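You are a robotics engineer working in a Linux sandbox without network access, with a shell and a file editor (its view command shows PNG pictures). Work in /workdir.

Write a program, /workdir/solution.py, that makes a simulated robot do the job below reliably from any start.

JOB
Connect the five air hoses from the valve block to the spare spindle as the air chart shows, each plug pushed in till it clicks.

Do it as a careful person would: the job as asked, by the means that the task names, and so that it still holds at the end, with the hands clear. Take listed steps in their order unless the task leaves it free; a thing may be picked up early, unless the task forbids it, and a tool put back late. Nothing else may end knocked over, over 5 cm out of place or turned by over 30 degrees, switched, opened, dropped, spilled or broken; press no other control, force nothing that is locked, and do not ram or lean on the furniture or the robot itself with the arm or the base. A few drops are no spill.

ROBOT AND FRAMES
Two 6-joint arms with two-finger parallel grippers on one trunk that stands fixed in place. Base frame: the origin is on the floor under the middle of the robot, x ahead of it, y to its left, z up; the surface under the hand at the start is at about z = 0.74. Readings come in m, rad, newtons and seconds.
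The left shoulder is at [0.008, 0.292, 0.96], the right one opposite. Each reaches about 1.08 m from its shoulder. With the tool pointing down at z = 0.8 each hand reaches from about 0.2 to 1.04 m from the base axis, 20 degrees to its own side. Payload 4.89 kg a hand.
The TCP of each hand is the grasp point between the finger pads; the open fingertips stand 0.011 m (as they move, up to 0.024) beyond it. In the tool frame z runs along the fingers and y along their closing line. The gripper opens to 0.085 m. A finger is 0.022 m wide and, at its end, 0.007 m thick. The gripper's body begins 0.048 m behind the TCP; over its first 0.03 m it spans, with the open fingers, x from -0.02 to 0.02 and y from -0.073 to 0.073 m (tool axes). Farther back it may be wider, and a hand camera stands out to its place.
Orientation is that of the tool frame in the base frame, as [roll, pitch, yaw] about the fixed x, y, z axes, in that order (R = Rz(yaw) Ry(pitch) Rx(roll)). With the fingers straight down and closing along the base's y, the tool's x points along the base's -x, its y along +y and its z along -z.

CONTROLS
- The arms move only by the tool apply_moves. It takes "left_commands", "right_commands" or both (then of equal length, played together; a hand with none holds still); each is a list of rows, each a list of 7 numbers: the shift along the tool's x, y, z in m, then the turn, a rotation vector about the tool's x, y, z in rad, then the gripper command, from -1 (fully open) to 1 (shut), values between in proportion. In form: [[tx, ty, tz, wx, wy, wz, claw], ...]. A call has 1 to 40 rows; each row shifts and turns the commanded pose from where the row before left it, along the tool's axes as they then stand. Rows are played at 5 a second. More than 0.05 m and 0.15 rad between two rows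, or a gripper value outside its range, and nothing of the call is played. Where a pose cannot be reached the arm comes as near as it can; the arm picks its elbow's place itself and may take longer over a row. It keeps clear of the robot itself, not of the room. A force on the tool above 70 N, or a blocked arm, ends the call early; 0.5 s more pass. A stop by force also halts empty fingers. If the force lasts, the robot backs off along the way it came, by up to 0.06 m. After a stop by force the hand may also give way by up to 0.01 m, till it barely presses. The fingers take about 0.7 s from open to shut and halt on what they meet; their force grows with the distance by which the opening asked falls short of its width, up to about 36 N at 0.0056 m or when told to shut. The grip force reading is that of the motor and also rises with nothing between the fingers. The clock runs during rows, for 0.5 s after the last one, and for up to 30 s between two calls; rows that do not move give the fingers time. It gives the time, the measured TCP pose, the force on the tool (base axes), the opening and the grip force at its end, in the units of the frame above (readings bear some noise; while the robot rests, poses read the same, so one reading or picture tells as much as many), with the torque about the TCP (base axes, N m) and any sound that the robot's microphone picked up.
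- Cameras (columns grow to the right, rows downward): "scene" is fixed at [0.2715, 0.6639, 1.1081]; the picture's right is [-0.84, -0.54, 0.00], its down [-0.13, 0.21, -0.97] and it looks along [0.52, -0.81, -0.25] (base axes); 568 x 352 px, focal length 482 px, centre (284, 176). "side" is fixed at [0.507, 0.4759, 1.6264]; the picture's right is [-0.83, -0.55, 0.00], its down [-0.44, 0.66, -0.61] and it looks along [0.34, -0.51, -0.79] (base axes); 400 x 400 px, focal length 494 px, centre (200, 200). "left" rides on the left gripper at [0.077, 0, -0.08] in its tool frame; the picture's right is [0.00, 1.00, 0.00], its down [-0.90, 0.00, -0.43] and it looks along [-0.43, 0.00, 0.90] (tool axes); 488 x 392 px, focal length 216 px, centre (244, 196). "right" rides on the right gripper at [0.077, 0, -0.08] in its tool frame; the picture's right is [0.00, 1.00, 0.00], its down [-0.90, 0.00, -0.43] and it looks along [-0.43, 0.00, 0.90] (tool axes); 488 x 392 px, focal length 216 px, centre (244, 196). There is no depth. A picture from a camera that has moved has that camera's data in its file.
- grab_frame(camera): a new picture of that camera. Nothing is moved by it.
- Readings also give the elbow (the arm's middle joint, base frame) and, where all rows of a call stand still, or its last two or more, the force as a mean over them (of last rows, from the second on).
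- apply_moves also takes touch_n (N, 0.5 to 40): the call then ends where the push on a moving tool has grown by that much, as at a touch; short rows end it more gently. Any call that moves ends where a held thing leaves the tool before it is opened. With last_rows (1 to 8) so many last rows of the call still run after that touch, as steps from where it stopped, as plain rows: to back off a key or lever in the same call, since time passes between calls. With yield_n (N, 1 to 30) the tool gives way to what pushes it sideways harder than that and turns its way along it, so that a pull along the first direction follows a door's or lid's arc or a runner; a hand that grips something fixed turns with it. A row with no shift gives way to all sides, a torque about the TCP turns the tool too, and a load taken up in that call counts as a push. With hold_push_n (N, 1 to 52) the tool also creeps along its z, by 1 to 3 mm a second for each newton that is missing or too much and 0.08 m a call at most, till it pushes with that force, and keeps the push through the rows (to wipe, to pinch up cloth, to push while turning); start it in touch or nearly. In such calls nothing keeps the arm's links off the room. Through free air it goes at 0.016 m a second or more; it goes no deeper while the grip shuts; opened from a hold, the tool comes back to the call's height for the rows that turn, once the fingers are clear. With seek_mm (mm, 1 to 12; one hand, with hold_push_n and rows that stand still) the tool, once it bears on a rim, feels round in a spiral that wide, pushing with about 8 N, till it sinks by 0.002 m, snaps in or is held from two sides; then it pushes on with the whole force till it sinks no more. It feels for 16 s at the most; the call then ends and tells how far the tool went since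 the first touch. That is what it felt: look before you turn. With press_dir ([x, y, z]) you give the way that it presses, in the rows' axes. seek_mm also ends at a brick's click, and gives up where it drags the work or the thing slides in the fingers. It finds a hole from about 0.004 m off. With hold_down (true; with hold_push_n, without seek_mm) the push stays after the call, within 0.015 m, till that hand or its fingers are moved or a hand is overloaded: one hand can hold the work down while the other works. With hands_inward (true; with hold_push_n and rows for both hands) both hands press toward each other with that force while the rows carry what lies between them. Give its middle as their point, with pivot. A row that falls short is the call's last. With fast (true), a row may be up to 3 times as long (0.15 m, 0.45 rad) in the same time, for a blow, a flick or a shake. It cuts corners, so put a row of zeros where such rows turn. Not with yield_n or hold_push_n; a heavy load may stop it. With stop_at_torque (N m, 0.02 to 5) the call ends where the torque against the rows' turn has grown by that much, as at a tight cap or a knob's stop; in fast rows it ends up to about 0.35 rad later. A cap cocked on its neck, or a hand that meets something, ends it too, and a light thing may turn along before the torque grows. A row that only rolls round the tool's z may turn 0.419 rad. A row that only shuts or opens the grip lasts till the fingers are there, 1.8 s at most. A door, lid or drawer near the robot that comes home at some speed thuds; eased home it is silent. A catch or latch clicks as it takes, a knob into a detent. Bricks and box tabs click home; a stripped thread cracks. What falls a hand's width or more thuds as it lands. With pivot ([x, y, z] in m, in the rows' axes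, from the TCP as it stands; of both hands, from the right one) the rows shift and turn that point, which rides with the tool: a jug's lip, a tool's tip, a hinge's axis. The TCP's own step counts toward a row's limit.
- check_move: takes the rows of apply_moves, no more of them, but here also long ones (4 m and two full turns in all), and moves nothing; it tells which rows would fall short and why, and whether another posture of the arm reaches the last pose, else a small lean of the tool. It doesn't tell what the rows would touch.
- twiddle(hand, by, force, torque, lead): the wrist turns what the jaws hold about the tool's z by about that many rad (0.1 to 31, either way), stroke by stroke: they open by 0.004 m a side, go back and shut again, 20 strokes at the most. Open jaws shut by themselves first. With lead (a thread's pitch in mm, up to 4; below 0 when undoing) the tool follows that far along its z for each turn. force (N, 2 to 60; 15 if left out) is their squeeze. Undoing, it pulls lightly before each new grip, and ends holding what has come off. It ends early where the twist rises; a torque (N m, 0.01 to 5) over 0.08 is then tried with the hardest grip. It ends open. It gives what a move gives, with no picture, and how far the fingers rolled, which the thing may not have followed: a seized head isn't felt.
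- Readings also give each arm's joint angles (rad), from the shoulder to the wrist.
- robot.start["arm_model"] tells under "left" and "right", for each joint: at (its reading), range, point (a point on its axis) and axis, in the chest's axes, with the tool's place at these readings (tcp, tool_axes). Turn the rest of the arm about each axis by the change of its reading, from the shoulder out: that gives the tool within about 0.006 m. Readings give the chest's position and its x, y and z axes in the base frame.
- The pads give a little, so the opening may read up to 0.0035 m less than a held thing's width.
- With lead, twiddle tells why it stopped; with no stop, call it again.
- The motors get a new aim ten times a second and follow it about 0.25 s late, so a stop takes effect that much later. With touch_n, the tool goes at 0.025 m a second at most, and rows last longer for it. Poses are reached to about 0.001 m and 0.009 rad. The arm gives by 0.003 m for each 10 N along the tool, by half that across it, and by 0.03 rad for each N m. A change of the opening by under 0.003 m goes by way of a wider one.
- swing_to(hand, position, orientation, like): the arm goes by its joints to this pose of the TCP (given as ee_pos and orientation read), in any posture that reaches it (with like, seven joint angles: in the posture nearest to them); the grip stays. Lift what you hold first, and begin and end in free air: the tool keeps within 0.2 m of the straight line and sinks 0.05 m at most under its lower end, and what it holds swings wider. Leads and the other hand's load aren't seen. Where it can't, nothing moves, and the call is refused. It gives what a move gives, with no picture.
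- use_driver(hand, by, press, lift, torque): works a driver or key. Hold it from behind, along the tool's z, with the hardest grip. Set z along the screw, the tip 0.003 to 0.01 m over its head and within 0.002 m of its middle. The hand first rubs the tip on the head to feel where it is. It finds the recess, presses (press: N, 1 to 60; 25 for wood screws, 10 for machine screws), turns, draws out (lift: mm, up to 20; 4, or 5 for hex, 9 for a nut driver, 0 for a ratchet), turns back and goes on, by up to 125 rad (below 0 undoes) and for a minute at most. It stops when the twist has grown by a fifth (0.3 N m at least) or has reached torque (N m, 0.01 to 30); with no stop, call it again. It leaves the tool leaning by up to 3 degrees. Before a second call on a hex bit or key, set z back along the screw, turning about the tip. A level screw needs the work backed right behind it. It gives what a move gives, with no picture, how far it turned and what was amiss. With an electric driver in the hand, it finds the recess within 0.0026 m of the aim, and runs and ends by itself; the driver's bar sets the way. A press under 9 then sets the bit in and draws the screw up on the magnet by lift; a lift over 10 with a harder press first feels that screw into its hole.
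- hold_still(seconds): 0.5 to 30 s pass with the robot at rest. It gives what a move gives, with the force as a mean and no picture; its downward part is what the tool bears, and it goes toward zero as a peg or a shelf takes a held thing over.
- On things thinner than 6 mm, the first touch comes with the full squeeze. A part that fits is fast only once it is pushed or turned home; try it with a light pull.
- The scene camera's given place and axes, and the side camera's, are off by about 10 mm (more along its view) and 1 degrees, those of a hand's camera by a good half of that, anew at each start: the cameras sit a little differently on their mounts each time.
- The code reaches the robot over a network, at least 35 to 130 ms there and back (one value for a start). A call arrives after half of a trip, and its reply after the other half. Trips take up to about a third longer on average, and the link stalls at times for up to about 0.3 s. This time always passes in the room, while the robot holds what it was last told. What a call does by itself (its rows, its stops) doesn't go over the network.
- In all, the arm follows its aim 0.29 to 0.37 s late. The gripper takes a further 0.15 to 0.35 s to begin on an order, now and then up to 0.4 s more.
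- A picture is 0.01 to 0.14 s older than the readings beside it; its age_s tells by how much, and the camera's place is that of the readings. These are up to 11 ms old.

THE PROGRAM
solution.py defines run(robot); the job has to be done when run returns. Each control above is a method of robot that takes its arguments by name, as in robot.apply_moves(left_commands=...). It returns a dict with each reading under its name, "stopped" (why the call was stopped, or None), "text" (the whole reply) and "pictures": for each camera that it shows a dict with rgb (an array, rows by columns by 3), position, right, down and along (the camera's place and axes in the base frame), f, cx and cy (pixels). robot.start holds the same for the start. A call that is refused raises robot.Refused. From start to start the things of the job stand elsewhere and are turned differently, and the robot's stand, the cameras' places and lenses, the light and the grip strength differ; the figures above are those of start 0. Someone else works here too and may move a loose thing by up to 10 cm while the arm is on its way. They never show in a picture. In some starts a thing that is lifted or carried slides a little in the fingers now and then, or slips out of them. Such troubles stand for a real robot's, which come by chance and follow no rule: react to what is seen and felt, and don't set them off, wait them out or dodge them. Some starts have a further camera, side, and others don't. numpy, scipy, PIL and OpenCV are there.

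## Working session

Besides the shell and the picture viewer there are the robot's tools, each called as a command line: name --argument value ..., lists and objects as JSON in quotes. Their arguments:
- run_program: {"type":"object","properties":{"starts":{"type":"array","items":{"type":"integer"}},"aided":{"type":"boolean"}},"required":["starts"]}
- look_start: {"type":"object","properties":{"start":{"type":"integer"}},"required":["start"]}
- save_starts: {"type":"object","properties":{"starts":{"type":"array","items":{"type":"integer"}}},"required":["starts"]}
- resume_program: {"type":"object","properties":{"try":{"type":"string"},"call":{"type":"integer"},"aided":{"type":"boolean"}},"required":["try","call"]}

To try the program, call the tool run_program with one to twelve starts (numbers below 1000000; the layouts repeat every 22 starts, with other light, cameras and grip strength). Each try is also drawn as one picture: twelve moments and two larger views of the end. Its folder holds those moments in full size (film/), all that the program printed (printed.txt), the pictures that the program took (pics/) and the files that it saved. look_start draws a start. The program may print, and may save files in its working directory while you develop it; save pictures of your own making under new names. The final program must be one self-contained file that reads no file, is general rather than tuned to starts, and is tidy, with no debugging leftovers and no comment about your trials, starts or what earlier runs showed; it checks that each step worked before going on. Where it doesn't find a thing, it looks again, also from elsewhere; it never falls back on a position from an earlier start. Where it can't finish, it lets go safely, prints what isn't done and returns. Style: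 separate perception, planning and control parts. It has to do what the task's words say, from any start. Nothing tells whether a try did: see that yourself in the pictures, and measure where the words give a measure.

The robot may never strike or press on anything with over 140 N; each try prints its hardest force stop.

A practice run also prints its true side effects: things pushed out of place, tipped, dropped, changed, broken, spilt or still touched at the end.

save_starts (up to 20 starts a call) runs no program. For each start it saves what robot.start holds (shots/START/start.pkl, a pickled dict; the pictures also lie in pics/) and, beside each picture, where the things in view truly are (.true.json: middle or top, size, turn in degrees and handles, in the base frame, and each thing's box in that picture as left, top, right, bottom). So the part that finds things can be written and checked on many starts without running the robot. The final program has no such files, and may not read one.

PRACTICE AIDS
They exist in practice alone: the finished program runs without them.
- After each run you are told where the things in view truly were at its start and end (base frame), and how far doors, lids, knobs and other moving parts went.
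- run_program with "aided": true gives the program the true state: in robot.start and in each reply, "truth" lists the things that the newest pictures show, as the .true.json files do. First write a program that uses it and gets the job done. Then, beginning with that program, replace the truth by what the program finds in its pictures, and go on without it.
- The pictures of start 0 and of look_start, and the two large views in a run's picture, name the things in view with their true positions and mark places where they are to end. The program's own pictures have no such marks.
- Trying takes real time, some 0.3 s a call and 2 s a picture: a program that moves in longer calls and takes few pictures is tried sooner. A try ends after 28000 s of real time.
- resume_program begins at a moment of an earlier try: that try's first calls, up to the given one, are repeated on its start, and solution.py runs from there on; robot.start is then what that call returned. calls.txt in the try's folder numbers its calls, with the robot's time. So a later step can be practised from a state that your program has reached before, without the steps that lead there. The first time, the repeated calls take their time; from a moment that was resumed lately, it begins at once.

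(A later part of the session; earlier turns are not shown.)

```bash
cd /workdir && cat build.sh && wc -l src/*.py solution.py && cat src/a_base.py src/e_job.py src/z_debug.py
```

```text
cd /workdir; cat src/a_base.py src/b_percep.py src/b2_chart.py src/b3_plugs.py src/c_plan.py src/d_control.py src/e_job.py src/z_debug.py > solution.py; python3 -m pyflakes solution.py 2>/dev/null; python3 -c "import solution"
   132 src/a_base.py
    79 src/b2_chart.py
   127 src/b3_plugs.py
   179 src/b_percep.py
   202 src/c_plan.py
   148 src/d_control.py
    24 src/e_collect.py
   279 src/e_job.py
    40 src/z_debug.py
  1186 solution.py
  2396 total
"""Connect five air hoses from the valve block to the spare spindle as the air chart shows.

The hand cameras find both rows of ports (which also calibrates their mounts) and read the chart.
Then one plug at a time is found, freed if it is hemmed in, gripped by its sleeve, pushed into its
port till it clicks, and tried with a light pull.
"""
from collections import defaultdict
from dataclasses import dataclass, replace
from functools import cached_property
from itertools import permutations, product

import cv2
import numpy as np
from scipy import ndimage
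from scipy.optimize import least_squares
from scipy.spatial.transform import Rotation

# Sizes of the parts, in metres.
TABLE_Z = 0.74
PORT_PITCH, PORT_HEIGHT, PORT_LENGTH = 0.054, 0.042, 0.0145
PORT_RADIUS, BORE_RADIUS = 0.0105, 0.0046
BLOCK_HALF_WIDTH, BLOCK_HEIGHT, BLOCK_DEPTH, FLANGE = 0.14, 0.081, 0.12, 0.022
LABEL_HEIGHT = 0.0675
SLEEVE_RADIUS, SLEEVE_HALF = 0.008, 0.013
STEM_RADIUS, STEM_LENGTH, STEM_END = 0.0037, 0.0155, 0.0285
FERRULE_RADIUS, FERRULE_END = 0.005, -0.0245
HOSE_RADIUS, HOSE_LENGTH = 0.003, 0.59
BENCH_FRONT, BENCH_SIDE = 0.29, 0.43  # from a block's middle port to the bench's edges
GRIP_SETBACK = 0.0035  # behind the sleeve's middle, so that the pads stay off the port
MAX_OPENING, FINGER_HALF_WIDTH, FINGER_THICKNESS, FINGER_END = 0.085, 0.011, 0.008, 0.0242

# Hues in degrees, once a picture is balanced so that the table is grey. Brass counts as yellow.
HUES = {"red": -1.0, "orange": 19.0, "yellow": 47.0, "green": 143.0, "blue": 224.0}
SIDE = {"left": 1.0, "right": -1.0}
UP = np.array([0.0, 0.0, 1.0])
STILL = [0.0] * 6


class Failure(Exception):
    """A step that could not be done."""


# ======================================================================================
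# Geometry
# ======================================================================================

def turn(axis, angle):
    return Rotation.from_euler(axis, angle).as_matrix()


def wrap(angle):
    return (angle + np.pi) % (2 * np.pi) - np.pi


def tool_axes(heading=0.0, pitch=0.0, roll=0.0, spin=0.0):
    """Fingers down and camera facing `heading`; `pitch` swings the fingers ahead, `roll` to the left."""
    return turn("z", heading) @ turn("x", roll) @ turn("y", -pitch) @ turn("z", spin) @ np.diag([-1.0, 1.0, -1.0])


@dataclass
class Pose:
    p: np.ndarray
    R: np.ndarray

    @staticmethod
    def level(position, heading):
        return Pose(np.array(position, float), turn("z", heading))

    @property
    def heading(self):
        return np.arctan2(self.R[1, 0], self.R[0, 0])

    def __matmul__(self, other):
        return Pose(self.p + self.R @ other.p, self.R @ other.R)

    def inverse(self):
        return Pose(-self.R.T @ self.p, self.R.T)

    def at(self, points):
        """Points given in this frame, in the parent frame."""
        return self.p + np.asarray(points, float) @ self.R.T

    def local(self, points):
        """Points given in the parent frame, in this frame."""
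        return (np.asarray(points, float) - self.p) @ self.R

    def shifted(self, shift):
        return Pose(self.p + shift, self.R)


@dataclass
class Block:
    """A row of five ports. Its frame lies in the middle port's mouth, x pointing into it."""
    frame: Pose

    def port(self, index):
        """Ports count from the left, seen from the front."""
        return Pose(self.frame.at([0, (2 - index) * PORT_PITCH, 0]), self.frame.R)

    @property
    def mouths(self):
        return np.array([self.port(i).p for i in range(5)])

    @property
    def table_z(self):
        return self.frame.p[2] - PORT_HEIGHT

    @property
    def outlines(self):
        """The corners of boxes around the body, its foot and each port."""
        def box(x0, y, half_width, z0, z1):
            return self.frame.at(list(product((x0, BLOCK_DEPTH), (y - half_width, y + half_width), (z0, z1))))

        foot, rim = -PORT_HEIGHT, PORT_RADIUS + 0.001
        return [box(PORT_LENGTH - 0.002, 0, BLOCK_HALF_WIDTH + 0.002, foot, foot + BLOCK_HEIGHT),
                box(PORT_LENGTH - 0.002, 0, BLOCK_HALF_WIDTH + FLANGE + 0.002, foot, foot + 0.008),
                *(box(-0.001, place * PORT_PITCH, rim, -rim, rim) for place in range(-2, 3))]

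    def distance(self, points):
        """How far points lie from the block, its flanges, its ports and what stands on it."""
        q = self.frame.local(points) + [0, 0, PORT_HEIGHT]

        def box(front, half_width, height):
            outside = np.maximum([front, -half_width, -1] - q, q - [1, half_width, height])
            return np.linalg.norm(np.maximum(outside, 0), axis=-1) + np.minimum(outside.max(axis=-1), 0)

        return np.min([box(PORT_LENGTH, BLOCK_HALF_WIDTH, BLOCK_HEIGHT),
                       box(PORT_LENGTH, BLOCK_HALF_WIDTH + FLANGE, 0.012),
                       box(0.04, BLOCK_HALF_WIDTH + FLANGE, 0.115),
                       box(0, 2 * PORT_PITCH + PORT_RADIUS, PORT_HEIGHT + PORT_RADIUS)], axis=0)


# ======================================================================================
# The job
# ======================================================================================

PORT_VIEWS = [dict(pitch=0.85), dict(pitch=0.55, spin=0.8), dict(pitch=0.4, roll=0.35),
              dict(pitch=0.4, roll=-0.35), dict(pitch=0.55, spin=-0.8)]
PLUG_SCORE, SEATED_GAP, ATTEMPTS = 0.6, 0.003, 12


class Job:
    def __init__(self, robot):
        self.arms = Arms(robot)
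        self.blocks, self.hands, self.chart, self.planner = {}, {}, None, None
        self.connected, self.offered, self.tried = set(), set(), defaultdict(list)

    # ---------------------------------------------------------------- survey

    def find_blocks(self):
        arms, views = self.arms, []
        for x, y, z in ((0.76, 0.0, 1.0), (0.68, 0.06, 1.06), (0.72, -0.04, 1.1)):
            for hand in SIDE:
                arms.set_opening(hand, MAX_OPENING)
            arms.travel_both({hand: [Pose(np.array([x, y + 0.22 * SIDE[hand] - 0.04, z]), tool_axes(pitch=0.3))]
                            for hand in SIDE})
            for hand in SIDE:
                view = arms.look(hand)
                view.camera.table_colour = table_colour(view, Pose.level([0.76, view.eye.p[1], TABLE_Z], 0), (0.1, 0.2))
                views.append(view)
            found = find_blocks(views)
            if min(score for score, _ in found.values()) > 0.25:
                self.blocks = {name: block for name, (_, block) in found.items()}
                self.hands = dict(zip(sorted(found, key=lambda name: -self.blocks[name].frame.p[1]), SIDE))
                return
        raise Failure("the valve block and the spindle were not found")

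    def measure_ports(self):
        """Fit both blocks and cameras; returns the lettering above the ports."""
        arms, views, labels, trusted = self.arms, {name: [] for name in self.blocks}, {}, {}
        for distance, above_axis in ((0.2, 0.2), (0.23, 0.1), (0.18, 0.3)):
            for lean in PORT_VIEWS:
                arms.travel_both({hand: [arms.cameras[hand].tool_to_see(
                    self.blocks[name].frame.p, tool_axes(self.blocks[name].frame.heading, **lean), distance, above_axis)]
                    for name, hand in self.hands.items()}, settle=1)
                for name, hand in self.hands.items():
                    views[name].append(arms.look(hand))
            for name in self.blocks:
                self.blocks[name], trusted[name] = calibrate(views[name], self.blocks[name])
                labels[name] = port_labels(views[name][-len(PORT_VIEWS)], self.blocks[name])
            if all(trusted.values()):
                return labels
        raise Failure("the ports could not be measured")

    def read_chart(self, labels):
        middle = np.mean([block.frame.p for block in self.blocks.values()], axis=0)
        for hand, shift in product(("right", "left"), ([0.03, 0, 0.25], [-0.04, 0.06, 0.25], [-0.04, -0.07, 0.23])):
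            self.go(hand, Pose(middle + shift, tool_axes(pitch=0.95)))
            self.chart = read_chart(self.arms.look(hand), labels)
            if self.chart:
                return
        raise Failure("the air chart could not be read")

    # ---------------------------------------------------------------- getting about and looking

    def park_pose(self, hand):
        block = next(self.blocks[name] for name in self.hands if self.hands[name] == hand)
        return Pose(block.frame.at([-0.27, 0.17 * SIDE[hand], 0.27]), tool_axes())

    def park(self, hand):
        if np.linalg.norm(self.arms.pose(hand).p - self.park_pose(hand).p) > 0.02:
            self.arms.travel(hand, self.park_pose(hand))

    def go(self, hand, pose):
        """Bring one empty hand to a pose in free air, and the other out of its way."""
        self.park("left" if hand == "right" else "right")
        self.arms.travel(hand, pose, settle=1)

    def look_down(self, hand, point, distance):
        self.arms.set_opening(hand, MAX_OPENING)
        self.go(hand, self.arms.cameras[hand].tool_to_see(point, tool_axes(pitch=-0.1), distance, 0.25))
        return self.arms.look(hand)

    def ground(self, view, middle, half_size, step, height):
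        level = Pose.level([*middle[:2], self.blocks["valve"].table_z + height], 0)
        return Ground(view, self.blocks.values(), level, half_size, step)

    def port(self, name, colour):
        return self.blocks[name].port(self.chart[name][colour])

    def anchor(self, colour):
        """The middle of the hose's plug that is already seated, if one is."""
        return next((self.port(name, colour).at([-SLEEVE_HALF, 0, 0])
                     for name in self.blocks if (name, colour) in self.connected), None)

    def gaps(self, name, colours):
        """How far each of these plugs stands out of its port; None where it isn't in it."""
        gaps = dict.fromkeys(colours)
        for aside in (0.0, 0.06):
            view = self.look_down(self.hands[name], self.blocks[name].frame.at([-0.06, aside * SIDE[self.hands[name]], 0]), 0.26)
            for colour in colours:
                shift = sleeve_shift(view, colour, self.port(name, colour) @ Pose.level([-SLEEVE_HALF, 0, 0], 0))
                if shift is not None and (gaps[colour] is None or -shift < gaps[colour]):
                    gaps[colour] = -shift
            print("  gaps", {c: g if g is None else round(g * 1e3, 1) for c, g in gaps.items()})  # DEBUG
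            if all(gap is not None and gap < SEATED_GAP for gap in gaps.values()):
                break
        return gaps

    def find_plug(self, name, colour):
        """The loose end of the hose on this block's side: its pose, whether the plug is in sight, and the ground."""
        hand, block, anchor = self.hands[name], self.blocks[name], self.anchor(colour)
        midline = np.mean([other.frame.p[1] for other in self.blocks.values()])

        def outward(pose):
            return SIDE[hand] * (pose.p[1] - midline)

        def is_wanted(pose, view):
            if anchor is None:
                return outward(pose) > 0
            return np.linalg.norm(view.project(pose.p) - view.project(anchor)) > 25

        ends = []
        for ahead, aside, distance in ((-0.15, 0.11, 0.35), (-0.15, -0.06, 0.33), (-0.25, 0.16, 0.3)):
            middle = block.frame.at([ahead, aside * SIDE[hand], -PORT_HEIGHT])
            view = self.look_down(hand, middle, distance)
            ground = self.ground(view, middle, (0.27, 0.38), 0.002, SLEEVE_RADIUS)
            plugs = [refine_plug(view, self.blocks.values(), colour, plug, 0.004)
                     for _, plug in match_plugs(ground, colour, np.radians(np.arange(0, 360, 15)))[:4]]
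            print("  cand", [(round(float(score), 2), plug.p[:2].round(3).tolist(), round(float(plug.heading), 2)) for score, plug in plugs])  # DEBUG
            plugs = [(score, plug) for score, plug in plugs if score > PLUG_SCORE and is_wanted(plug, view)]
            if plugs:
                return max(plugs, key=lambda match: match[0])[1], True, ground
            ends = ends or [(end, False, ground) for end in hose_ends(ground, colour) if is_wanted(end, view)]
        if not ends:
            raise Failure(f"the {colour} hose's loose end was not seen")
        return max(ends, key=lambda end: outward(end[0]))

    # ---------------------------------------------------------------- one plug

    def aim(self, hand, colour, grasp, plug, pitches):
        """Look closely from above a grasp, and plan it anew; returns it with the plug's pose."""
        self.go(hand, grasp.above)
        view, hold = self.arms.look(hand), grasp.hold
        ground = self.ground(view, hold.frame.p, (0.06, 0.06), 0.001, hold.radius)
        if hold.radius == SLEEVE_RADIUS:
            score, seen = refine_plug(view, self.blocks.values(), colour, plug, 0.02)
            print("  close", round(float(score), 2), plug.local(seen.p), round(wrap(seen.heading - plug.heading), 2))  # DEBUG
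            unmoved = score > PLUG_SCORE and abs(wrap(seen.heading - plug.heading)) < 0.5
            frame, plug = seen @ plug.inverse() @ hold.frame if unmoved else None, seen
        else:
            frame = centre_on_hose(ground, colour, hold.frame)
        grasp = frame and self.planner.best_grasp(hand, ground, [replace(hold, frame=frame)], pitches)
        if not grasp:
            raise Failure(f"the {colour} hose does not lie as it seemed to")
        return grasp, plug

    def bring_to_port(self, hand, colour, insertion):
        """Carry the plug before its port, and check that it has stayed in its place in the fingers."""
        arms, before = self.arms, insertion.tool_at(-0.025)
        arms.travel(hand.name, hand.pose.shifted(0.09 * UP), step=0.02)
        if hand.holds_sleeve():
            arms.travel(hand.name, before.shifted(0.05 * UP), before, insertion.tool_at(-0.012), step=0.025, settle=2)
        if not hand.holds_sleeve():
            raise Failure(f"the {colour} plug has slipped")
        shift = sleeve_shift(arms.look(hand.name), colour, hand.pose @ insertion.held)
        print("  HELD", insertion.held.p, shift if shift is None else round(shift * 1e3, 1), round(float(np.arcsin(insertion.held.R[2, 0])), 3))  # DEBUG
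        if shift is None or abs(shift) > 0.004:
            raise Failure(f"the {colour} plug has slid in the fingers")
        arms.travel(hand.name, insertion.tool_at(-0.006), settle=1)

    def from_table(self, name, colour):
        """Take the plug from the table into its port, or, if it is hemmed in, to a free place. True once it's seated."""
        hand, port = Hand(self.arms, self.hands[name]), self.port(name, colour)
        insertions, tried = self.planner.insertions(hand.name, port), self.tried[name, colour]
        plug, in_sight, ground = self.find_plug(name, colour)
        hose = trace_hose(ground, colour, plug.at([FERRULE_END if in_sight else 0, 0, 0]), plug.heading + np.pi)
        holds = holds_on(plug if in_sight else None, hose, self.blocks[name].table_z)
        grasp = self.planner.best_grasp(hand.name, ground, holds, insertions, tried)
        if not grasp:
            raise Failure(f"the {colour} hose can't be gripped as it lies")
        tried.append(grasp.hold.frame.p)
        grasp, plug = self.aim(hand.name, colour, grasp, plug, insertions)
        print("  grasp", grasp.tool.p, "heading", round(tool_heading(grasp.tool), 2), "pitch", grasp.pitch, "opening", grasp.opening, "cost", round(grasp.cost, 3), "fit", grasp.fit_to_insert)  # DEBUG
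        insertion = None
        try:
            if hand.close_on(grasp) < 0.002 and grasp.fit_to_insert and hand.holds_sleeve():
                insertion = insertions[grasp.pitch]
                insertion.held.p = hand.pose.local(plug.p) * [1, 0, 1]
                self.bring_to_port(hand, colour, insertion)
                self.offered.add((name, colour))
                if hand.push_home(insertion):
                    return True
                raise Failure(f"the {colour} plug did not click in")
        except Failure as failure:
            print(f"Trying again: {failure}.")
        in_port = insertion and np.linalg.norm(hand.pose.p - insertion.tool_at(0.012).p) < 0.012
        if self.arms.claw[hand.name] == 1 and hand.opening > 0.002 and not in_port:
            if insertion:
                self.arms.probe(hand.name, hand.pose.shifted(-0.02 * port.R[:, 0]), force=12, step=0.005)
            rest = self.planner.resting_pose(hand.name, ground, colour, plug, grasp, self.blocks[name], self.anchor(colour))
            print("  resting", rest.p, round(tool_heading(rest), 2))  # DEBUG
            hand.set_down(rest)
        return False

    def from_port(self, name, colour, gap):
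        """Grip a plug that hangs in its port, and push it home. True once it's seated."""
        hand = Hand(self.arms, self.hands[name])
        insertion = next(iter(self.planner.insertions(hand.name, self.port(name, colour)).values()))
        tool = insertion.tool_at(STEM_LENGTH - gap)
        self.arms.set_opening(hand.name, 2 * SLEEVE_RADIUS + 0.012)
        self.go(hand.name, tool.shifted(-0.09 * tool.R[:, 2]))
        if self.arms.probe(hand.name, tool, force=4, step=0.005):
            raise Failure("the fingers came down on something")
        self.arms.grip(hand.name, 0)
        return hand.holds_sleeve() and hand.push_home(insertion)

    def attempt(self, name, colour):
        """One go at a plug, which ends with the hand empty and raised."""
        try:
            gap = self.gaps(name, [colour])[colour] if (name, colour) in self.offered else None
            if gap is None:
                self.offered.discard((name, colour))
                seated = self.from_table(name, colour)
            else:
                seated = self.from_port(name, colour, gap) or gap < SEATED_GAP
            if seated:
                self.connected.add((name, colour))
        except Failure as failure:
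            print(f"Trying again: {failure}.")
        self.clear(self.hands[name])

    def clear(self, hand):
        if self.arms.claw[hand] == 1 or self.arms.pose(hand).p[2] < TABLE_Z + 0.12:
            Hand(self.arms, hand).let_go()

    # ---------------------------------------------------------------- all plugs

    def connect_block(self, name):
        """From the inner port outward, so that no hose winds round another; a stubborn plug waits its turn."""
        waiting = sorted((colour for colour in HUES if (name, colour) not in self.connected),
                         key=lambda colour: -SIDE[self.hands[name]] * self.chart[name][colour])
        attempts = dict.fromkeys(waiting, 0)
        while waiting:
            colour = waiting.pop(0)
            print("PLUG", name, colour, attempts[colour])  # DEBUG
            self.attempt(name, colour)
            attempts[colour] += 1
            if (name, colour) not in self.connected and attempts[colour] < ATTEMPTS:
                waiting.insert(0 if attempts[colour] % 4 else 1, colour)

    def inspect(self, name):
        for colour, gap in self.gaps(name, list(HUES)).items():
            if gap is None or gap > SEATED_GAP:
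                self.connected.discard((name, colour))

    def run(self):
        self.find_blocks()
        labels = self.measure_ports()
        self.planner = Planner(self.arms.robot.start, self.blocks.values())
        self.read_chart(labels)
        for _ in range(3):
            for name in self.blocks:
                self.connect_block(name)
            for name in reversed(self.blocks):
                self.inspect(name)
            if len(self.connected) == 2 * len(HUES):
                break
        for hand in SIDE:
            self.park(hand)


def run(robot):
    job = Job(robot)
    try:
        job.run()
    except Failure as failure:
        print(f"Stopped: {failure}.")
    for name, colour in product(("valve", "spindle"), HUES):
        if (name, colour) not in job.connected:
            print(f"Not done: the {colour} hose is not connected to the {name}.")


# ---- DEBUG TAIL
import pickle as _pickle, time as _time, builtins as _b, traceback as _tb
np.set_printoptions(precision=4, suppress=True, linewidth=170)
DBG = []
_f = None
def print(*a):
    if _f: _b.print(*a, file=_f, flush=True)
    if str(a[0]).startswith(('Trying', 'Not done', 'Stopped', 'END', 'Again')): _b.print(*a)
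class _Log:
    def __init__(s, robot):
        s.r = robot; s.start = robot.start; s.Refused = robot.Refused; s.calls = []; s.t = 0
    def __getattr__(s, name):
        def call(**k):
            rep = getattr(s.r, name)(**k)
            s.calls.append((name, k, rep)); s.last = rep
            if name == 'apply_moves':
                s.t = rep['time_s']
                txt = [l[:150] for l in rep['text'].split('\n') if not l.startswith(('left_', 'right_', 'chest', 'time_s', 'left joints', 'right joints'))]
                for h in ('left', 'right'):
                    if h + '_commands' in k:
                        print(f"     #{len(s.calls)} t={rep['time_s']} {h[0]} n={len(k[h+'_commands'])}", rep[h + '_ee_pos'], 'w', rep[h + '_width'], 'F', rep[h + '_wrist_force'], {a: b for a, b in k.items() if 'commands' not in a and a != 'press_dir'} or '', txt or '')
            else:
                print(f"     #{len(s.calls)} {name} {k if name == 'grab_frame' else ''}")
            return rep
        return call
_run = run
def run(robot):
    global _f
    _f = open('debug.txt', 'w')
    L = _Log(robot)
    try:
        _run(L)
    except Exception:
        print('Stopped EXC', _tb.format_exc()[-900:])
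        raise
    finally:
        _pickle.dump({'start': robot.start, 'calls': L.calls}, open('log.pkl', 'wb'))
        print('END t', L.t, 'calls', len(L.calls), 'cpu', round(_time.process_time()))
```

```bash
cd /workdir && cat src/c_plan.py src/d_control.py
```

```text
# ======================================================================================
# Planning
# ======================================================================================

class Reach:
    """The kinematics of one arm, from the robot's own model of it."""

    def __init__(self, model, chest):
        self.home, self.limits = np.array(model["at"]), np.array(model["range"])
        self.points, self.axes = chest.at(model["point"]), np.array(model["axis"]) @ chest.R.T
        self.tool = chest @ Pose(np.array(model["tcp"]), Rotation.from_matrix(np.array(model["tool_axes"]).T).as_matrix())

    def forward(self, angles):
        """The tool's pose and each joint's place and axis."""
        link, points, axes = Pose(np.zeros(3), np.eye(3)), [], []
        for point, axis, change in zip(self.points, self.axes, angles - self.home):
            points.append(link.at(point))
            axes.append(link.R @ axis)
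            R = cv2.Rodrigues(axis * change)[0]
            link = link @ Pose(point - R @ point, R)
        return link @ self.tool, np.array(points), np.array(axes)

    def joint_places(self, tool):
        """Where the joints stand with the tool at this pose; None if the arm can't get there with ease."""
        angles = self.home.copy()
        angles[-1] += (tool_heading(tool) - tool_heading(self.tool)) * self.axes[-1, 2]
        for _ in range(25):
            pose, points, axes = self.forward(angles)
            error = np.r_[tool.p - pose.p, Rotation.from_matrix(tool.R @ pose.R.T).as_rotvec()]
            if np.abs(error).max() < 1e-3:
                room = np.minimum(angles - self.limits[:, 0], self.limits[:, 1] - angles)
                return points if (room >= [0.1, 0.1, -1, 0.42, 0.1, 0.1, 0.2]).all() else None
            jacobian = np.hstack([np.cross(axes, pose.p - points), axes]).T
            change = jacobian.T @ np.linalg.solve(jacobian @ jacobian.T + 1e-4 * np.eye(6), error)
            angles += change * min(1, 0.5 / np.abs(change).max())
        return None


def tool_heading(tool):
    return np.arctan2(-tool.R[1, 0], -tool.R[0, 0])


def gripper_outline(opening):
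    """Points on the outside of the gripper and its camera, in the tool frame."""
    half = opening / 2
    heights = np.arange(0, 0.12, 0.006)
    wide = np.interp(heights, [0, 0.02, 0.037, 0.051, 0.087], [half + 0.008, half + 0.013, half + 0.015, half + 0.031, 0.062])
    thick = np.interp(heights, [0.04, 0.05, 0.1, 0.11], [FINGER_HALF_WIDTH, 0.02, 0.02, 0.04])
    fingers = [[a * x, b * y, FINGER_END - height] for height, x, y in zip(heights, thick, wide)
               for a, b in product((-1, 0, 1), repeat=2)]
    return np.array(fingers + list(product((0.06, 0.11), (-0.03, 0, 0.03), (-0.065, -0.11))))


@dataclass
class Hold:
    """A place on a sleeve or hose where it could be gripped; the hand would face along the frame's x."""
    frame: Pose
    radius: float
    cost: float
    faces_tip: bool = False


@dataclass
class Grasp:
    """A pose of the tool with its fingertips down at the table, either side of a hold."""
    hold: Hold
    tool: Pose
    opening: float
    pitch: float
    cost: float
    fit_to_insert: bool

    @property
    def above(self):
        return self.tool.shifted(0.11 * UP)


@dataclass
class Insertion:
    """A plug in the fingers and the port that it goes into. Depths are those of its tip in the port."""
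    port: Pose
    held: Pose

    def tool_at(self, depth):
        return self.port @ Pose.level([depth - STEM_END, 0, 0], 0) @ self.held.inverse()

    def depth(self, tool):
        return self.port.local((tool @ self.held).at([STEM_END, 0, 0]))[0]


def holds_on(plug, hose, table_z):
    """The holds on a plug's sleeve, if it is in sight, and along its hose."""
    def frame(place, heading, radius):
        return Pose.level([*place[:2], table_z + radius], wrap(heading))

    holds = []
    if plug:
        holds += [Hold(frame(plug.at([-GRIP_SETBACK, 0, 0]), plug.heading, SLEEVE_RADIUS), SLEEVE_RADIUS, 0.0, True),
                  Hold(frame(plug.p, plug.heading + np.pi, SLEEVE_RADIUS), SLEEVE_RADIUS, 0.01)]
    for index, about in product(range(2, len(hose), 3), (0, np.pi)):
        holds.append(Hold(frame(hose[index].p, hose[index].heading + about, HOSE_RADIUS), HOSE_RADIUS,
                          0.04 + 0.004 * index + 0.002 * about))
    return holds


class Planner:
    """Chooses grasps, leans and resting places that the arms can reach without touching anything."""

    def __init__(self, start, blocks):
        chest = Pose(np.array(start["chest position"]), np.array(start["chest axes"]).T)
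        self.reach = {hand: Reach(start["arm_model"][hand], chest) for hand in SIDE}
        self.blocks = list(blocks)
        self.wall = min(block.frame.p[1] for block in self.blocks) - BENCH_SIDE - 0.015

    def reaches(self, hand, tool):
        if tool.at(gripper_outline(0.03))[:, 1].min() < self.wall + 0.02:
            return False
        joints = self.reach[hand].joint_places(tool)
        return joints is not None and joints[3:, 1].min() > self.wall + 0.08

    def clears_blocks(self, tool, opening):
        outline = tool.at(gripper_outline(opening))
        return all(block.distance(outline).min() > 0.004 for block in self.blocks)

    def insertions(self, hand, port):
        """For each pitch of the hand that gets to the port, the insertion with the least roll about its axis."""
        found = {}
        for pitch, roll in product((0, 0.15, 0.3), -SIDE[hand] * np.array([0, 0.15, 0.3, 0.45])):
            axes = tool_axes(pitch=pitch)
            held = Pose(axes.T @ [GRIP_SETBACK, 0, 0] + [0, 0, FINGER_END - 0.007], axes.T)
            insertion = Insertion(Pose(port.p, port.R @ turn("x", roll)), held)
            if pitch not in found and self.reaches(hand, insertion.tool_at(STEM_LENGTH + 0.008).shifted(0.02 * UP)):
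                found[pitch] = insertion
        return found

    @staticmethod
    def grasps(ground, hold, insertion_pitches):
        """The ways to grip a hold. On a sleeve, a finger may come down on a hose beside it."""
        on_sleeve = hold.radius == SLEEVE_RADIUS
        for play in (0.012, 0.006):
            opening = 2 * hold.radius + play
            outer = opening / 2 + FINGER_THICKNESS
            prints = [[[x, side * y, 0] for x in np.linspace(-0.013, 0.013, 14)
                       for y in np.linspace(hold.radius + 0.0035, outer + 0.002, 7)] for side in (-1, 1)]
            clutter = ground.sample(ground.cluttered, hold.frame.at(prints)).mean(axis=1).max()
            cluttered = clutter > 0.03
            if cluttered and not on_sleeve:
                continue
            leans = (product((0, 0.15, 0.3, -0.15), (0, -0.12, 0.12, -0.24, 0.24)) if on_sleeve
                     else [(0, 0), (0.15, 0), (-0.15, 0), (0, 0.1), (0, -0.1)])
            for pitch, roll in leans:
                axes = tool_axes(hold.frame.heading, pitch, roll)
                raised = outer * abs(np.sin(roll)) + FINGER_HALF_WIDTH * abs(np.sin(pitch))
                if raised < hold.radius - 0.001:
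                    tool = Pose(hold.frame.p + ((hold.radius - raised) / -axes[2, 2] - FINGER_END) * axes[:, 2], axes)
                    fit = hold.faces_tip and not cluttered and raised < 0.004 and pitch in insertion_pitches
                    cost = (hold.cost - play + 0.1 * raised / hold.radius + (0 if fit else 0.08)
                            + cluttered * (0.1 + 0.1 * clutter))
                    yield Grasp(hold, tool, opening, pitch, cost, fit)

    def best_grasp(self, hand, ground, holds, insertion_pitches, tried=()):
        """The most promising grasp that can be reached, shunning the places `tried` in vain; or None."""
        def cost(grasp):
            return grasp.cost + 0.1 * sum(np.linalg.norm(grasp.hold.frame.p - place) < 0.015 for place in tried)

        grasps = sorted((grasp for hold in holds for grasp in self.grasps(ground, hold, insertion_pitches)), key=cost)
        return next((grasp for grasp in grasps
                     if self.clears_blocks(grasp.tool, grasp.opening) and self.reaches(hand, grasp.above)), None)

    def resting_pose(self, hand, ground, colour, plug, grasp, block, anchor):
        """Where to set the tool down so that the plug it carries lies free in front of the block.

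        `anchor` is where the hose's other end is fast, if it is.
        """
        others = ground.cluttered - ground.layers[colour] > 0.4
        room = ndimage.distance_transform_edt(~others & (ground.seen > 0.5)) * ground.step
        in_plug = plug.inverse() @ grasp.tool
        spots = block.frame.at(list(product(np.arange(-0.22, -0.06, 0.01), np.arange(-0.24, 0.245, 0.01), [0])))
        spots[:, 2] = plug.p[2]
        spots = spots[np.linalg.norm(spots - plug.p, axis=1) > 0.02]
        if anchor is not None:
            spots = spots[np.linalg.norm(spots - anchor, axis=1) < max(np.linalg.norm(plug.p - anchor), 0.45) + 0.01]
        near = np.linalg.norm(in_plug.p) < 0.08
        headings = np.clip(plug.heading, -1.9, 1.9) + np.linspace(-0.6, 0.6, 5) if near else [plug.heading]
        options = []
        for heading in headings:
            way = turn("z", heading)[:, 0]
            free = np.min([ground.sample(room, spots + along * way) + extra
                           for along, extra in ((-0.045, 0.02), (-0.02, 0.005), (0, 0), (0.02, 0.008))], axis=0)
            costs = (np.linalg.norm(spots - plug.p, axis=1) + 0.05 * abs(heading - plug.heading)
                     + 12 * np.maximum(0.04 - free, 0))
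            options += [(cost, spot, heading) for cost, spot in zip(costs, spots)]
        for _, spot, heading in sorted(options, key=lambda option: option[0])[:600:3]:
            tool = Pose.level(spot, heading) @ in_plug
            if (block.frame.local(tool.p)[0] > 0.04 - BENCH_FRONT and self.clears_blocks(tool, grasp.opening)
                    and abs(tool_heading(tool) - tool_heading(grasp.tool)) < 3
                    and self.reaches(hand, tool.shifted(0.06 * UP))
                    and self.reaches(hand, Pose(spot + 0.14 * UP, tool_axes(heading, 0.15)))):
                return tool
        return grasp.tool


# ======================================================================================
# Control
# ======================================================================================

class Arms:
    """Moves the two hands and takes their pictures."""

    def __init__(self, robot):
        self.robot, self.state = robot, robot.start
        self.claw = {hand: 1 - 2 * min(self.opening(hand) / MAX_OPENING, 1.0) for hand in SIDE}
        self.cameras = {hand: Camera(robot.start["pictures"][hand], self.pose(hand)) for hand in SIDE}
        self.clicks = 0

    def pose(self, hand):
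        return Pose(np.array(self.state[hand + "_ee_pos"]),
                    Rotation.from_euler("xyz", self.state[hand + "_orientation"]).as_matrix())

    def opening(self, hand):
        return self.state[hand + "_width"]

    def look(self, hand):
        picture = self.robot.grab_frame(camera=hand)["pictures"][hand]
        return View(picture["rgb"], self.pose(hand), self.cameras[hand])

    def set_opening(self, hand, width):
        """The fingers go to this opening with the next move."""
        self.claw[hand] = float(np.clip(1 - 2 * width / MAX_OPENING, -1, 1))

    def grip(self, hand, width):
        self.set_opening(hand, width)
        self.play({hand: [STILL]})

    def travel(self, hand, *path, **options):
        self.travel_both({hand: path}, **options)

    def travel_both(self, paths, step=0.045, settle=0):
        """Go through the poses on straight lines, in free air."""
        rows = {hand: self._rows(self.pose(hand), path, step) for hand, path in paths.items()}
        count = max(len(steps) for steps in rows.values()) + settle
        if not self.play({hand: steps + [STILL] * (count - len(steps)) for hand, steps in rows.items()}):
            raise Failure("a move was cut short")
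        if any(np.linalg.norm(self.pose(hand).p - path[-1].p) > 0.015 for hand, path in paths.items()):
            raise Failure("a pose was not reached")

    def probe(self, hand, *path, force, step=0.003):
        """Go slowly through the poses; True if something stopped the hand on the way."""
        return not self.play({hand: self._rows(self.pose(hand), path, step)}, touch_n=force)

    def play(self, rows, **options):
        """False if the rows were stopped."""
        for first in range(0, max(len(steps) for steps in rows.values()), 40):
            commands = {hand + "_commands": [row + [self.claw[hand]] for row in steps[first:first + 40]]
                        for hand, steps in rows.items()}
            try:
                self.state = self.robot.apply_moves(**commands, **options)
            except self.robot.Refused as refusal:
                raise Failure(f"a move was refused ({refusal})") from refusal
            self.clicks += any(line.startswith("heard") and ("snap" in line or "click" in line)
                               for line in self.state["text"].splitlines())
            if self.state["stopped"]:
                return False
        return True

    @staticmethod
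    def _rows(pose, path, step):
        rows = []
        for goal in path:
            shift, rotation = goal.p - pose.p, Rotation.from_matrix(pose.R.T @ goal.R).as_rotvec()
            count = int(max(np.linalg.norm(shift) / step, np.linalg.norm(rotation) / 0.14)) + 1
            for i in range(count):
                axes = pose.R @ Rotation.from_rotvec(rotation * i / count).as_matrix()
                rows.append((np.r_[axes.T @ shift, rotation] / count).tolist())
            pose = goal
        return rows


class Hand:
    """The skills of one hand with plugs."""

    def __init__(self, arms, name):
        self.arms, self.name = arms, name

    @property
    def pose(self):
        return self.arms.pose(self.name)

    @property
    def opening(self):
        return self.arms.opening(self.name)

    def close_on(self, grasp):
        """Go down from above till the fingertips touch, and shut them; returns how far they stayed above the table."""
        arms, tool = self.arms, grasp.tool
        arms.set_opening(self.name, grasp.opening)
        arms.travel(self.name, tool.shifted(0.05 * UP), step=0.02, settle=2)
        arms.probe(self.name, tool.shifted(0.025 * UP), tool.shifted(-0.004 * UP), force=4, step=0.005)
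        short = self.pose.p[2] - tool.p[2]
        print("  short", round(short, 4))  # DEBUG
        if short > grasp.hold.radius + 0.004:
            raise Failure("the fingers came down on something")
        arms.travel(self.name, tool.shifted((short + 0.0007) * UP))
        arms.grip(self.name, 0)
        if self.opening < 0.002:
            raise Failure("the fingers shut on nothing")
        return short

    def holds_sleeve(self):
        return abs(self.opening - 2 * SLEEVE_RADIUS + 0.0004) < 0.0015

    def let_go(self):
        """Open a little and draw the fingers up and away."""
        self.arms.grip(self.name, self.opening + 0.01 if self.arms.claw[self.name] == 1 else self.opening)
        clear = self.pose.shifted(-0.03 * self.pose.R[:, 2])
        self.arms.travel(self.name, clear, clear.shifted(max(TABLE_Z + 0.16 - clear.p[2], 0) * UP), step=0.015)

    def set_down(self, tool):
        """Lift what is held a little, bring it to the table at this pose of the tool, and let go."""
        height = max(self.pose.p[2] - tool.p[2], 0.04)
        raised = Pose(np.r_[self.pose.p[:2], tool.p[2] + height], self.pose.R)
        self.arms.probe(self.name, raised, tool.shifted(height * UP), force=12, step=0.01)
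        if self.opening > 0.002:
            self.arms.probe(self.name, Pose(np.r_[self.pose.p[:2], tool.p[2] + 0.002], self.pose.R), force=4, step=0.006)
        self.let_go()

    def push_home(self, insertion):
        """Push the held plug into the port till it clicks; True if it then stands a light pull."""
        arms, way, clicks = self.arms, insertion.port.R[:, 0], self.arms.clicks
        pressing = dict(hold_push_n=25, press_dir=insertion.held.R[:, 0].tolist())

        def loose():
            print("  depth", round(insertion.depth(self.pose), 4), arms.clicks != clicks, insertion.port.local((self.pose @ insertion.held).at([STEM_END, 0, 0])))  # DEBUG
            return arms.clicks == clicks and self.holds_sleeve()

        arms.probe(self.name, insertion.tool_at(STEM_LENGTH + 0.006), force=6)
        if loose() and insertion.depth(self.pose) > 0.006:
            arms.probe(self.name, self.pose.shifted(0.018 * way), force=24, step=0.002)
        if loose() and insertion.depth(self.pose) > -0.008:
            arms.play({self.name: [STILL] * 5}, seek_mm=7, **pressing)
        if loose() and insertion.depth(self.pose) > 0.002:
            rocking = [[0.0, 0.0, 0.0, 0.0, turning, 0.0] for turning in [0] * 2 + [0.03] * 4 + [-0.03] * 8 + [0.03] * 4]
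            arms.play({self.name: rocking}, pivot=insertion.held.at([STEM_END - 0.005, 0, 0]).tolist(), **pressing)
        loose()  # DEBUG
        if not self.holds_sleeve():
            return False
        holds = arms.probe(self.name, self.pose.shifted(-0.025 * way), force=5 if arms.clicks > clicks else 12, step=0.002)
        return holds and arms.clicks > clicks and self.holds_sleeve()
```

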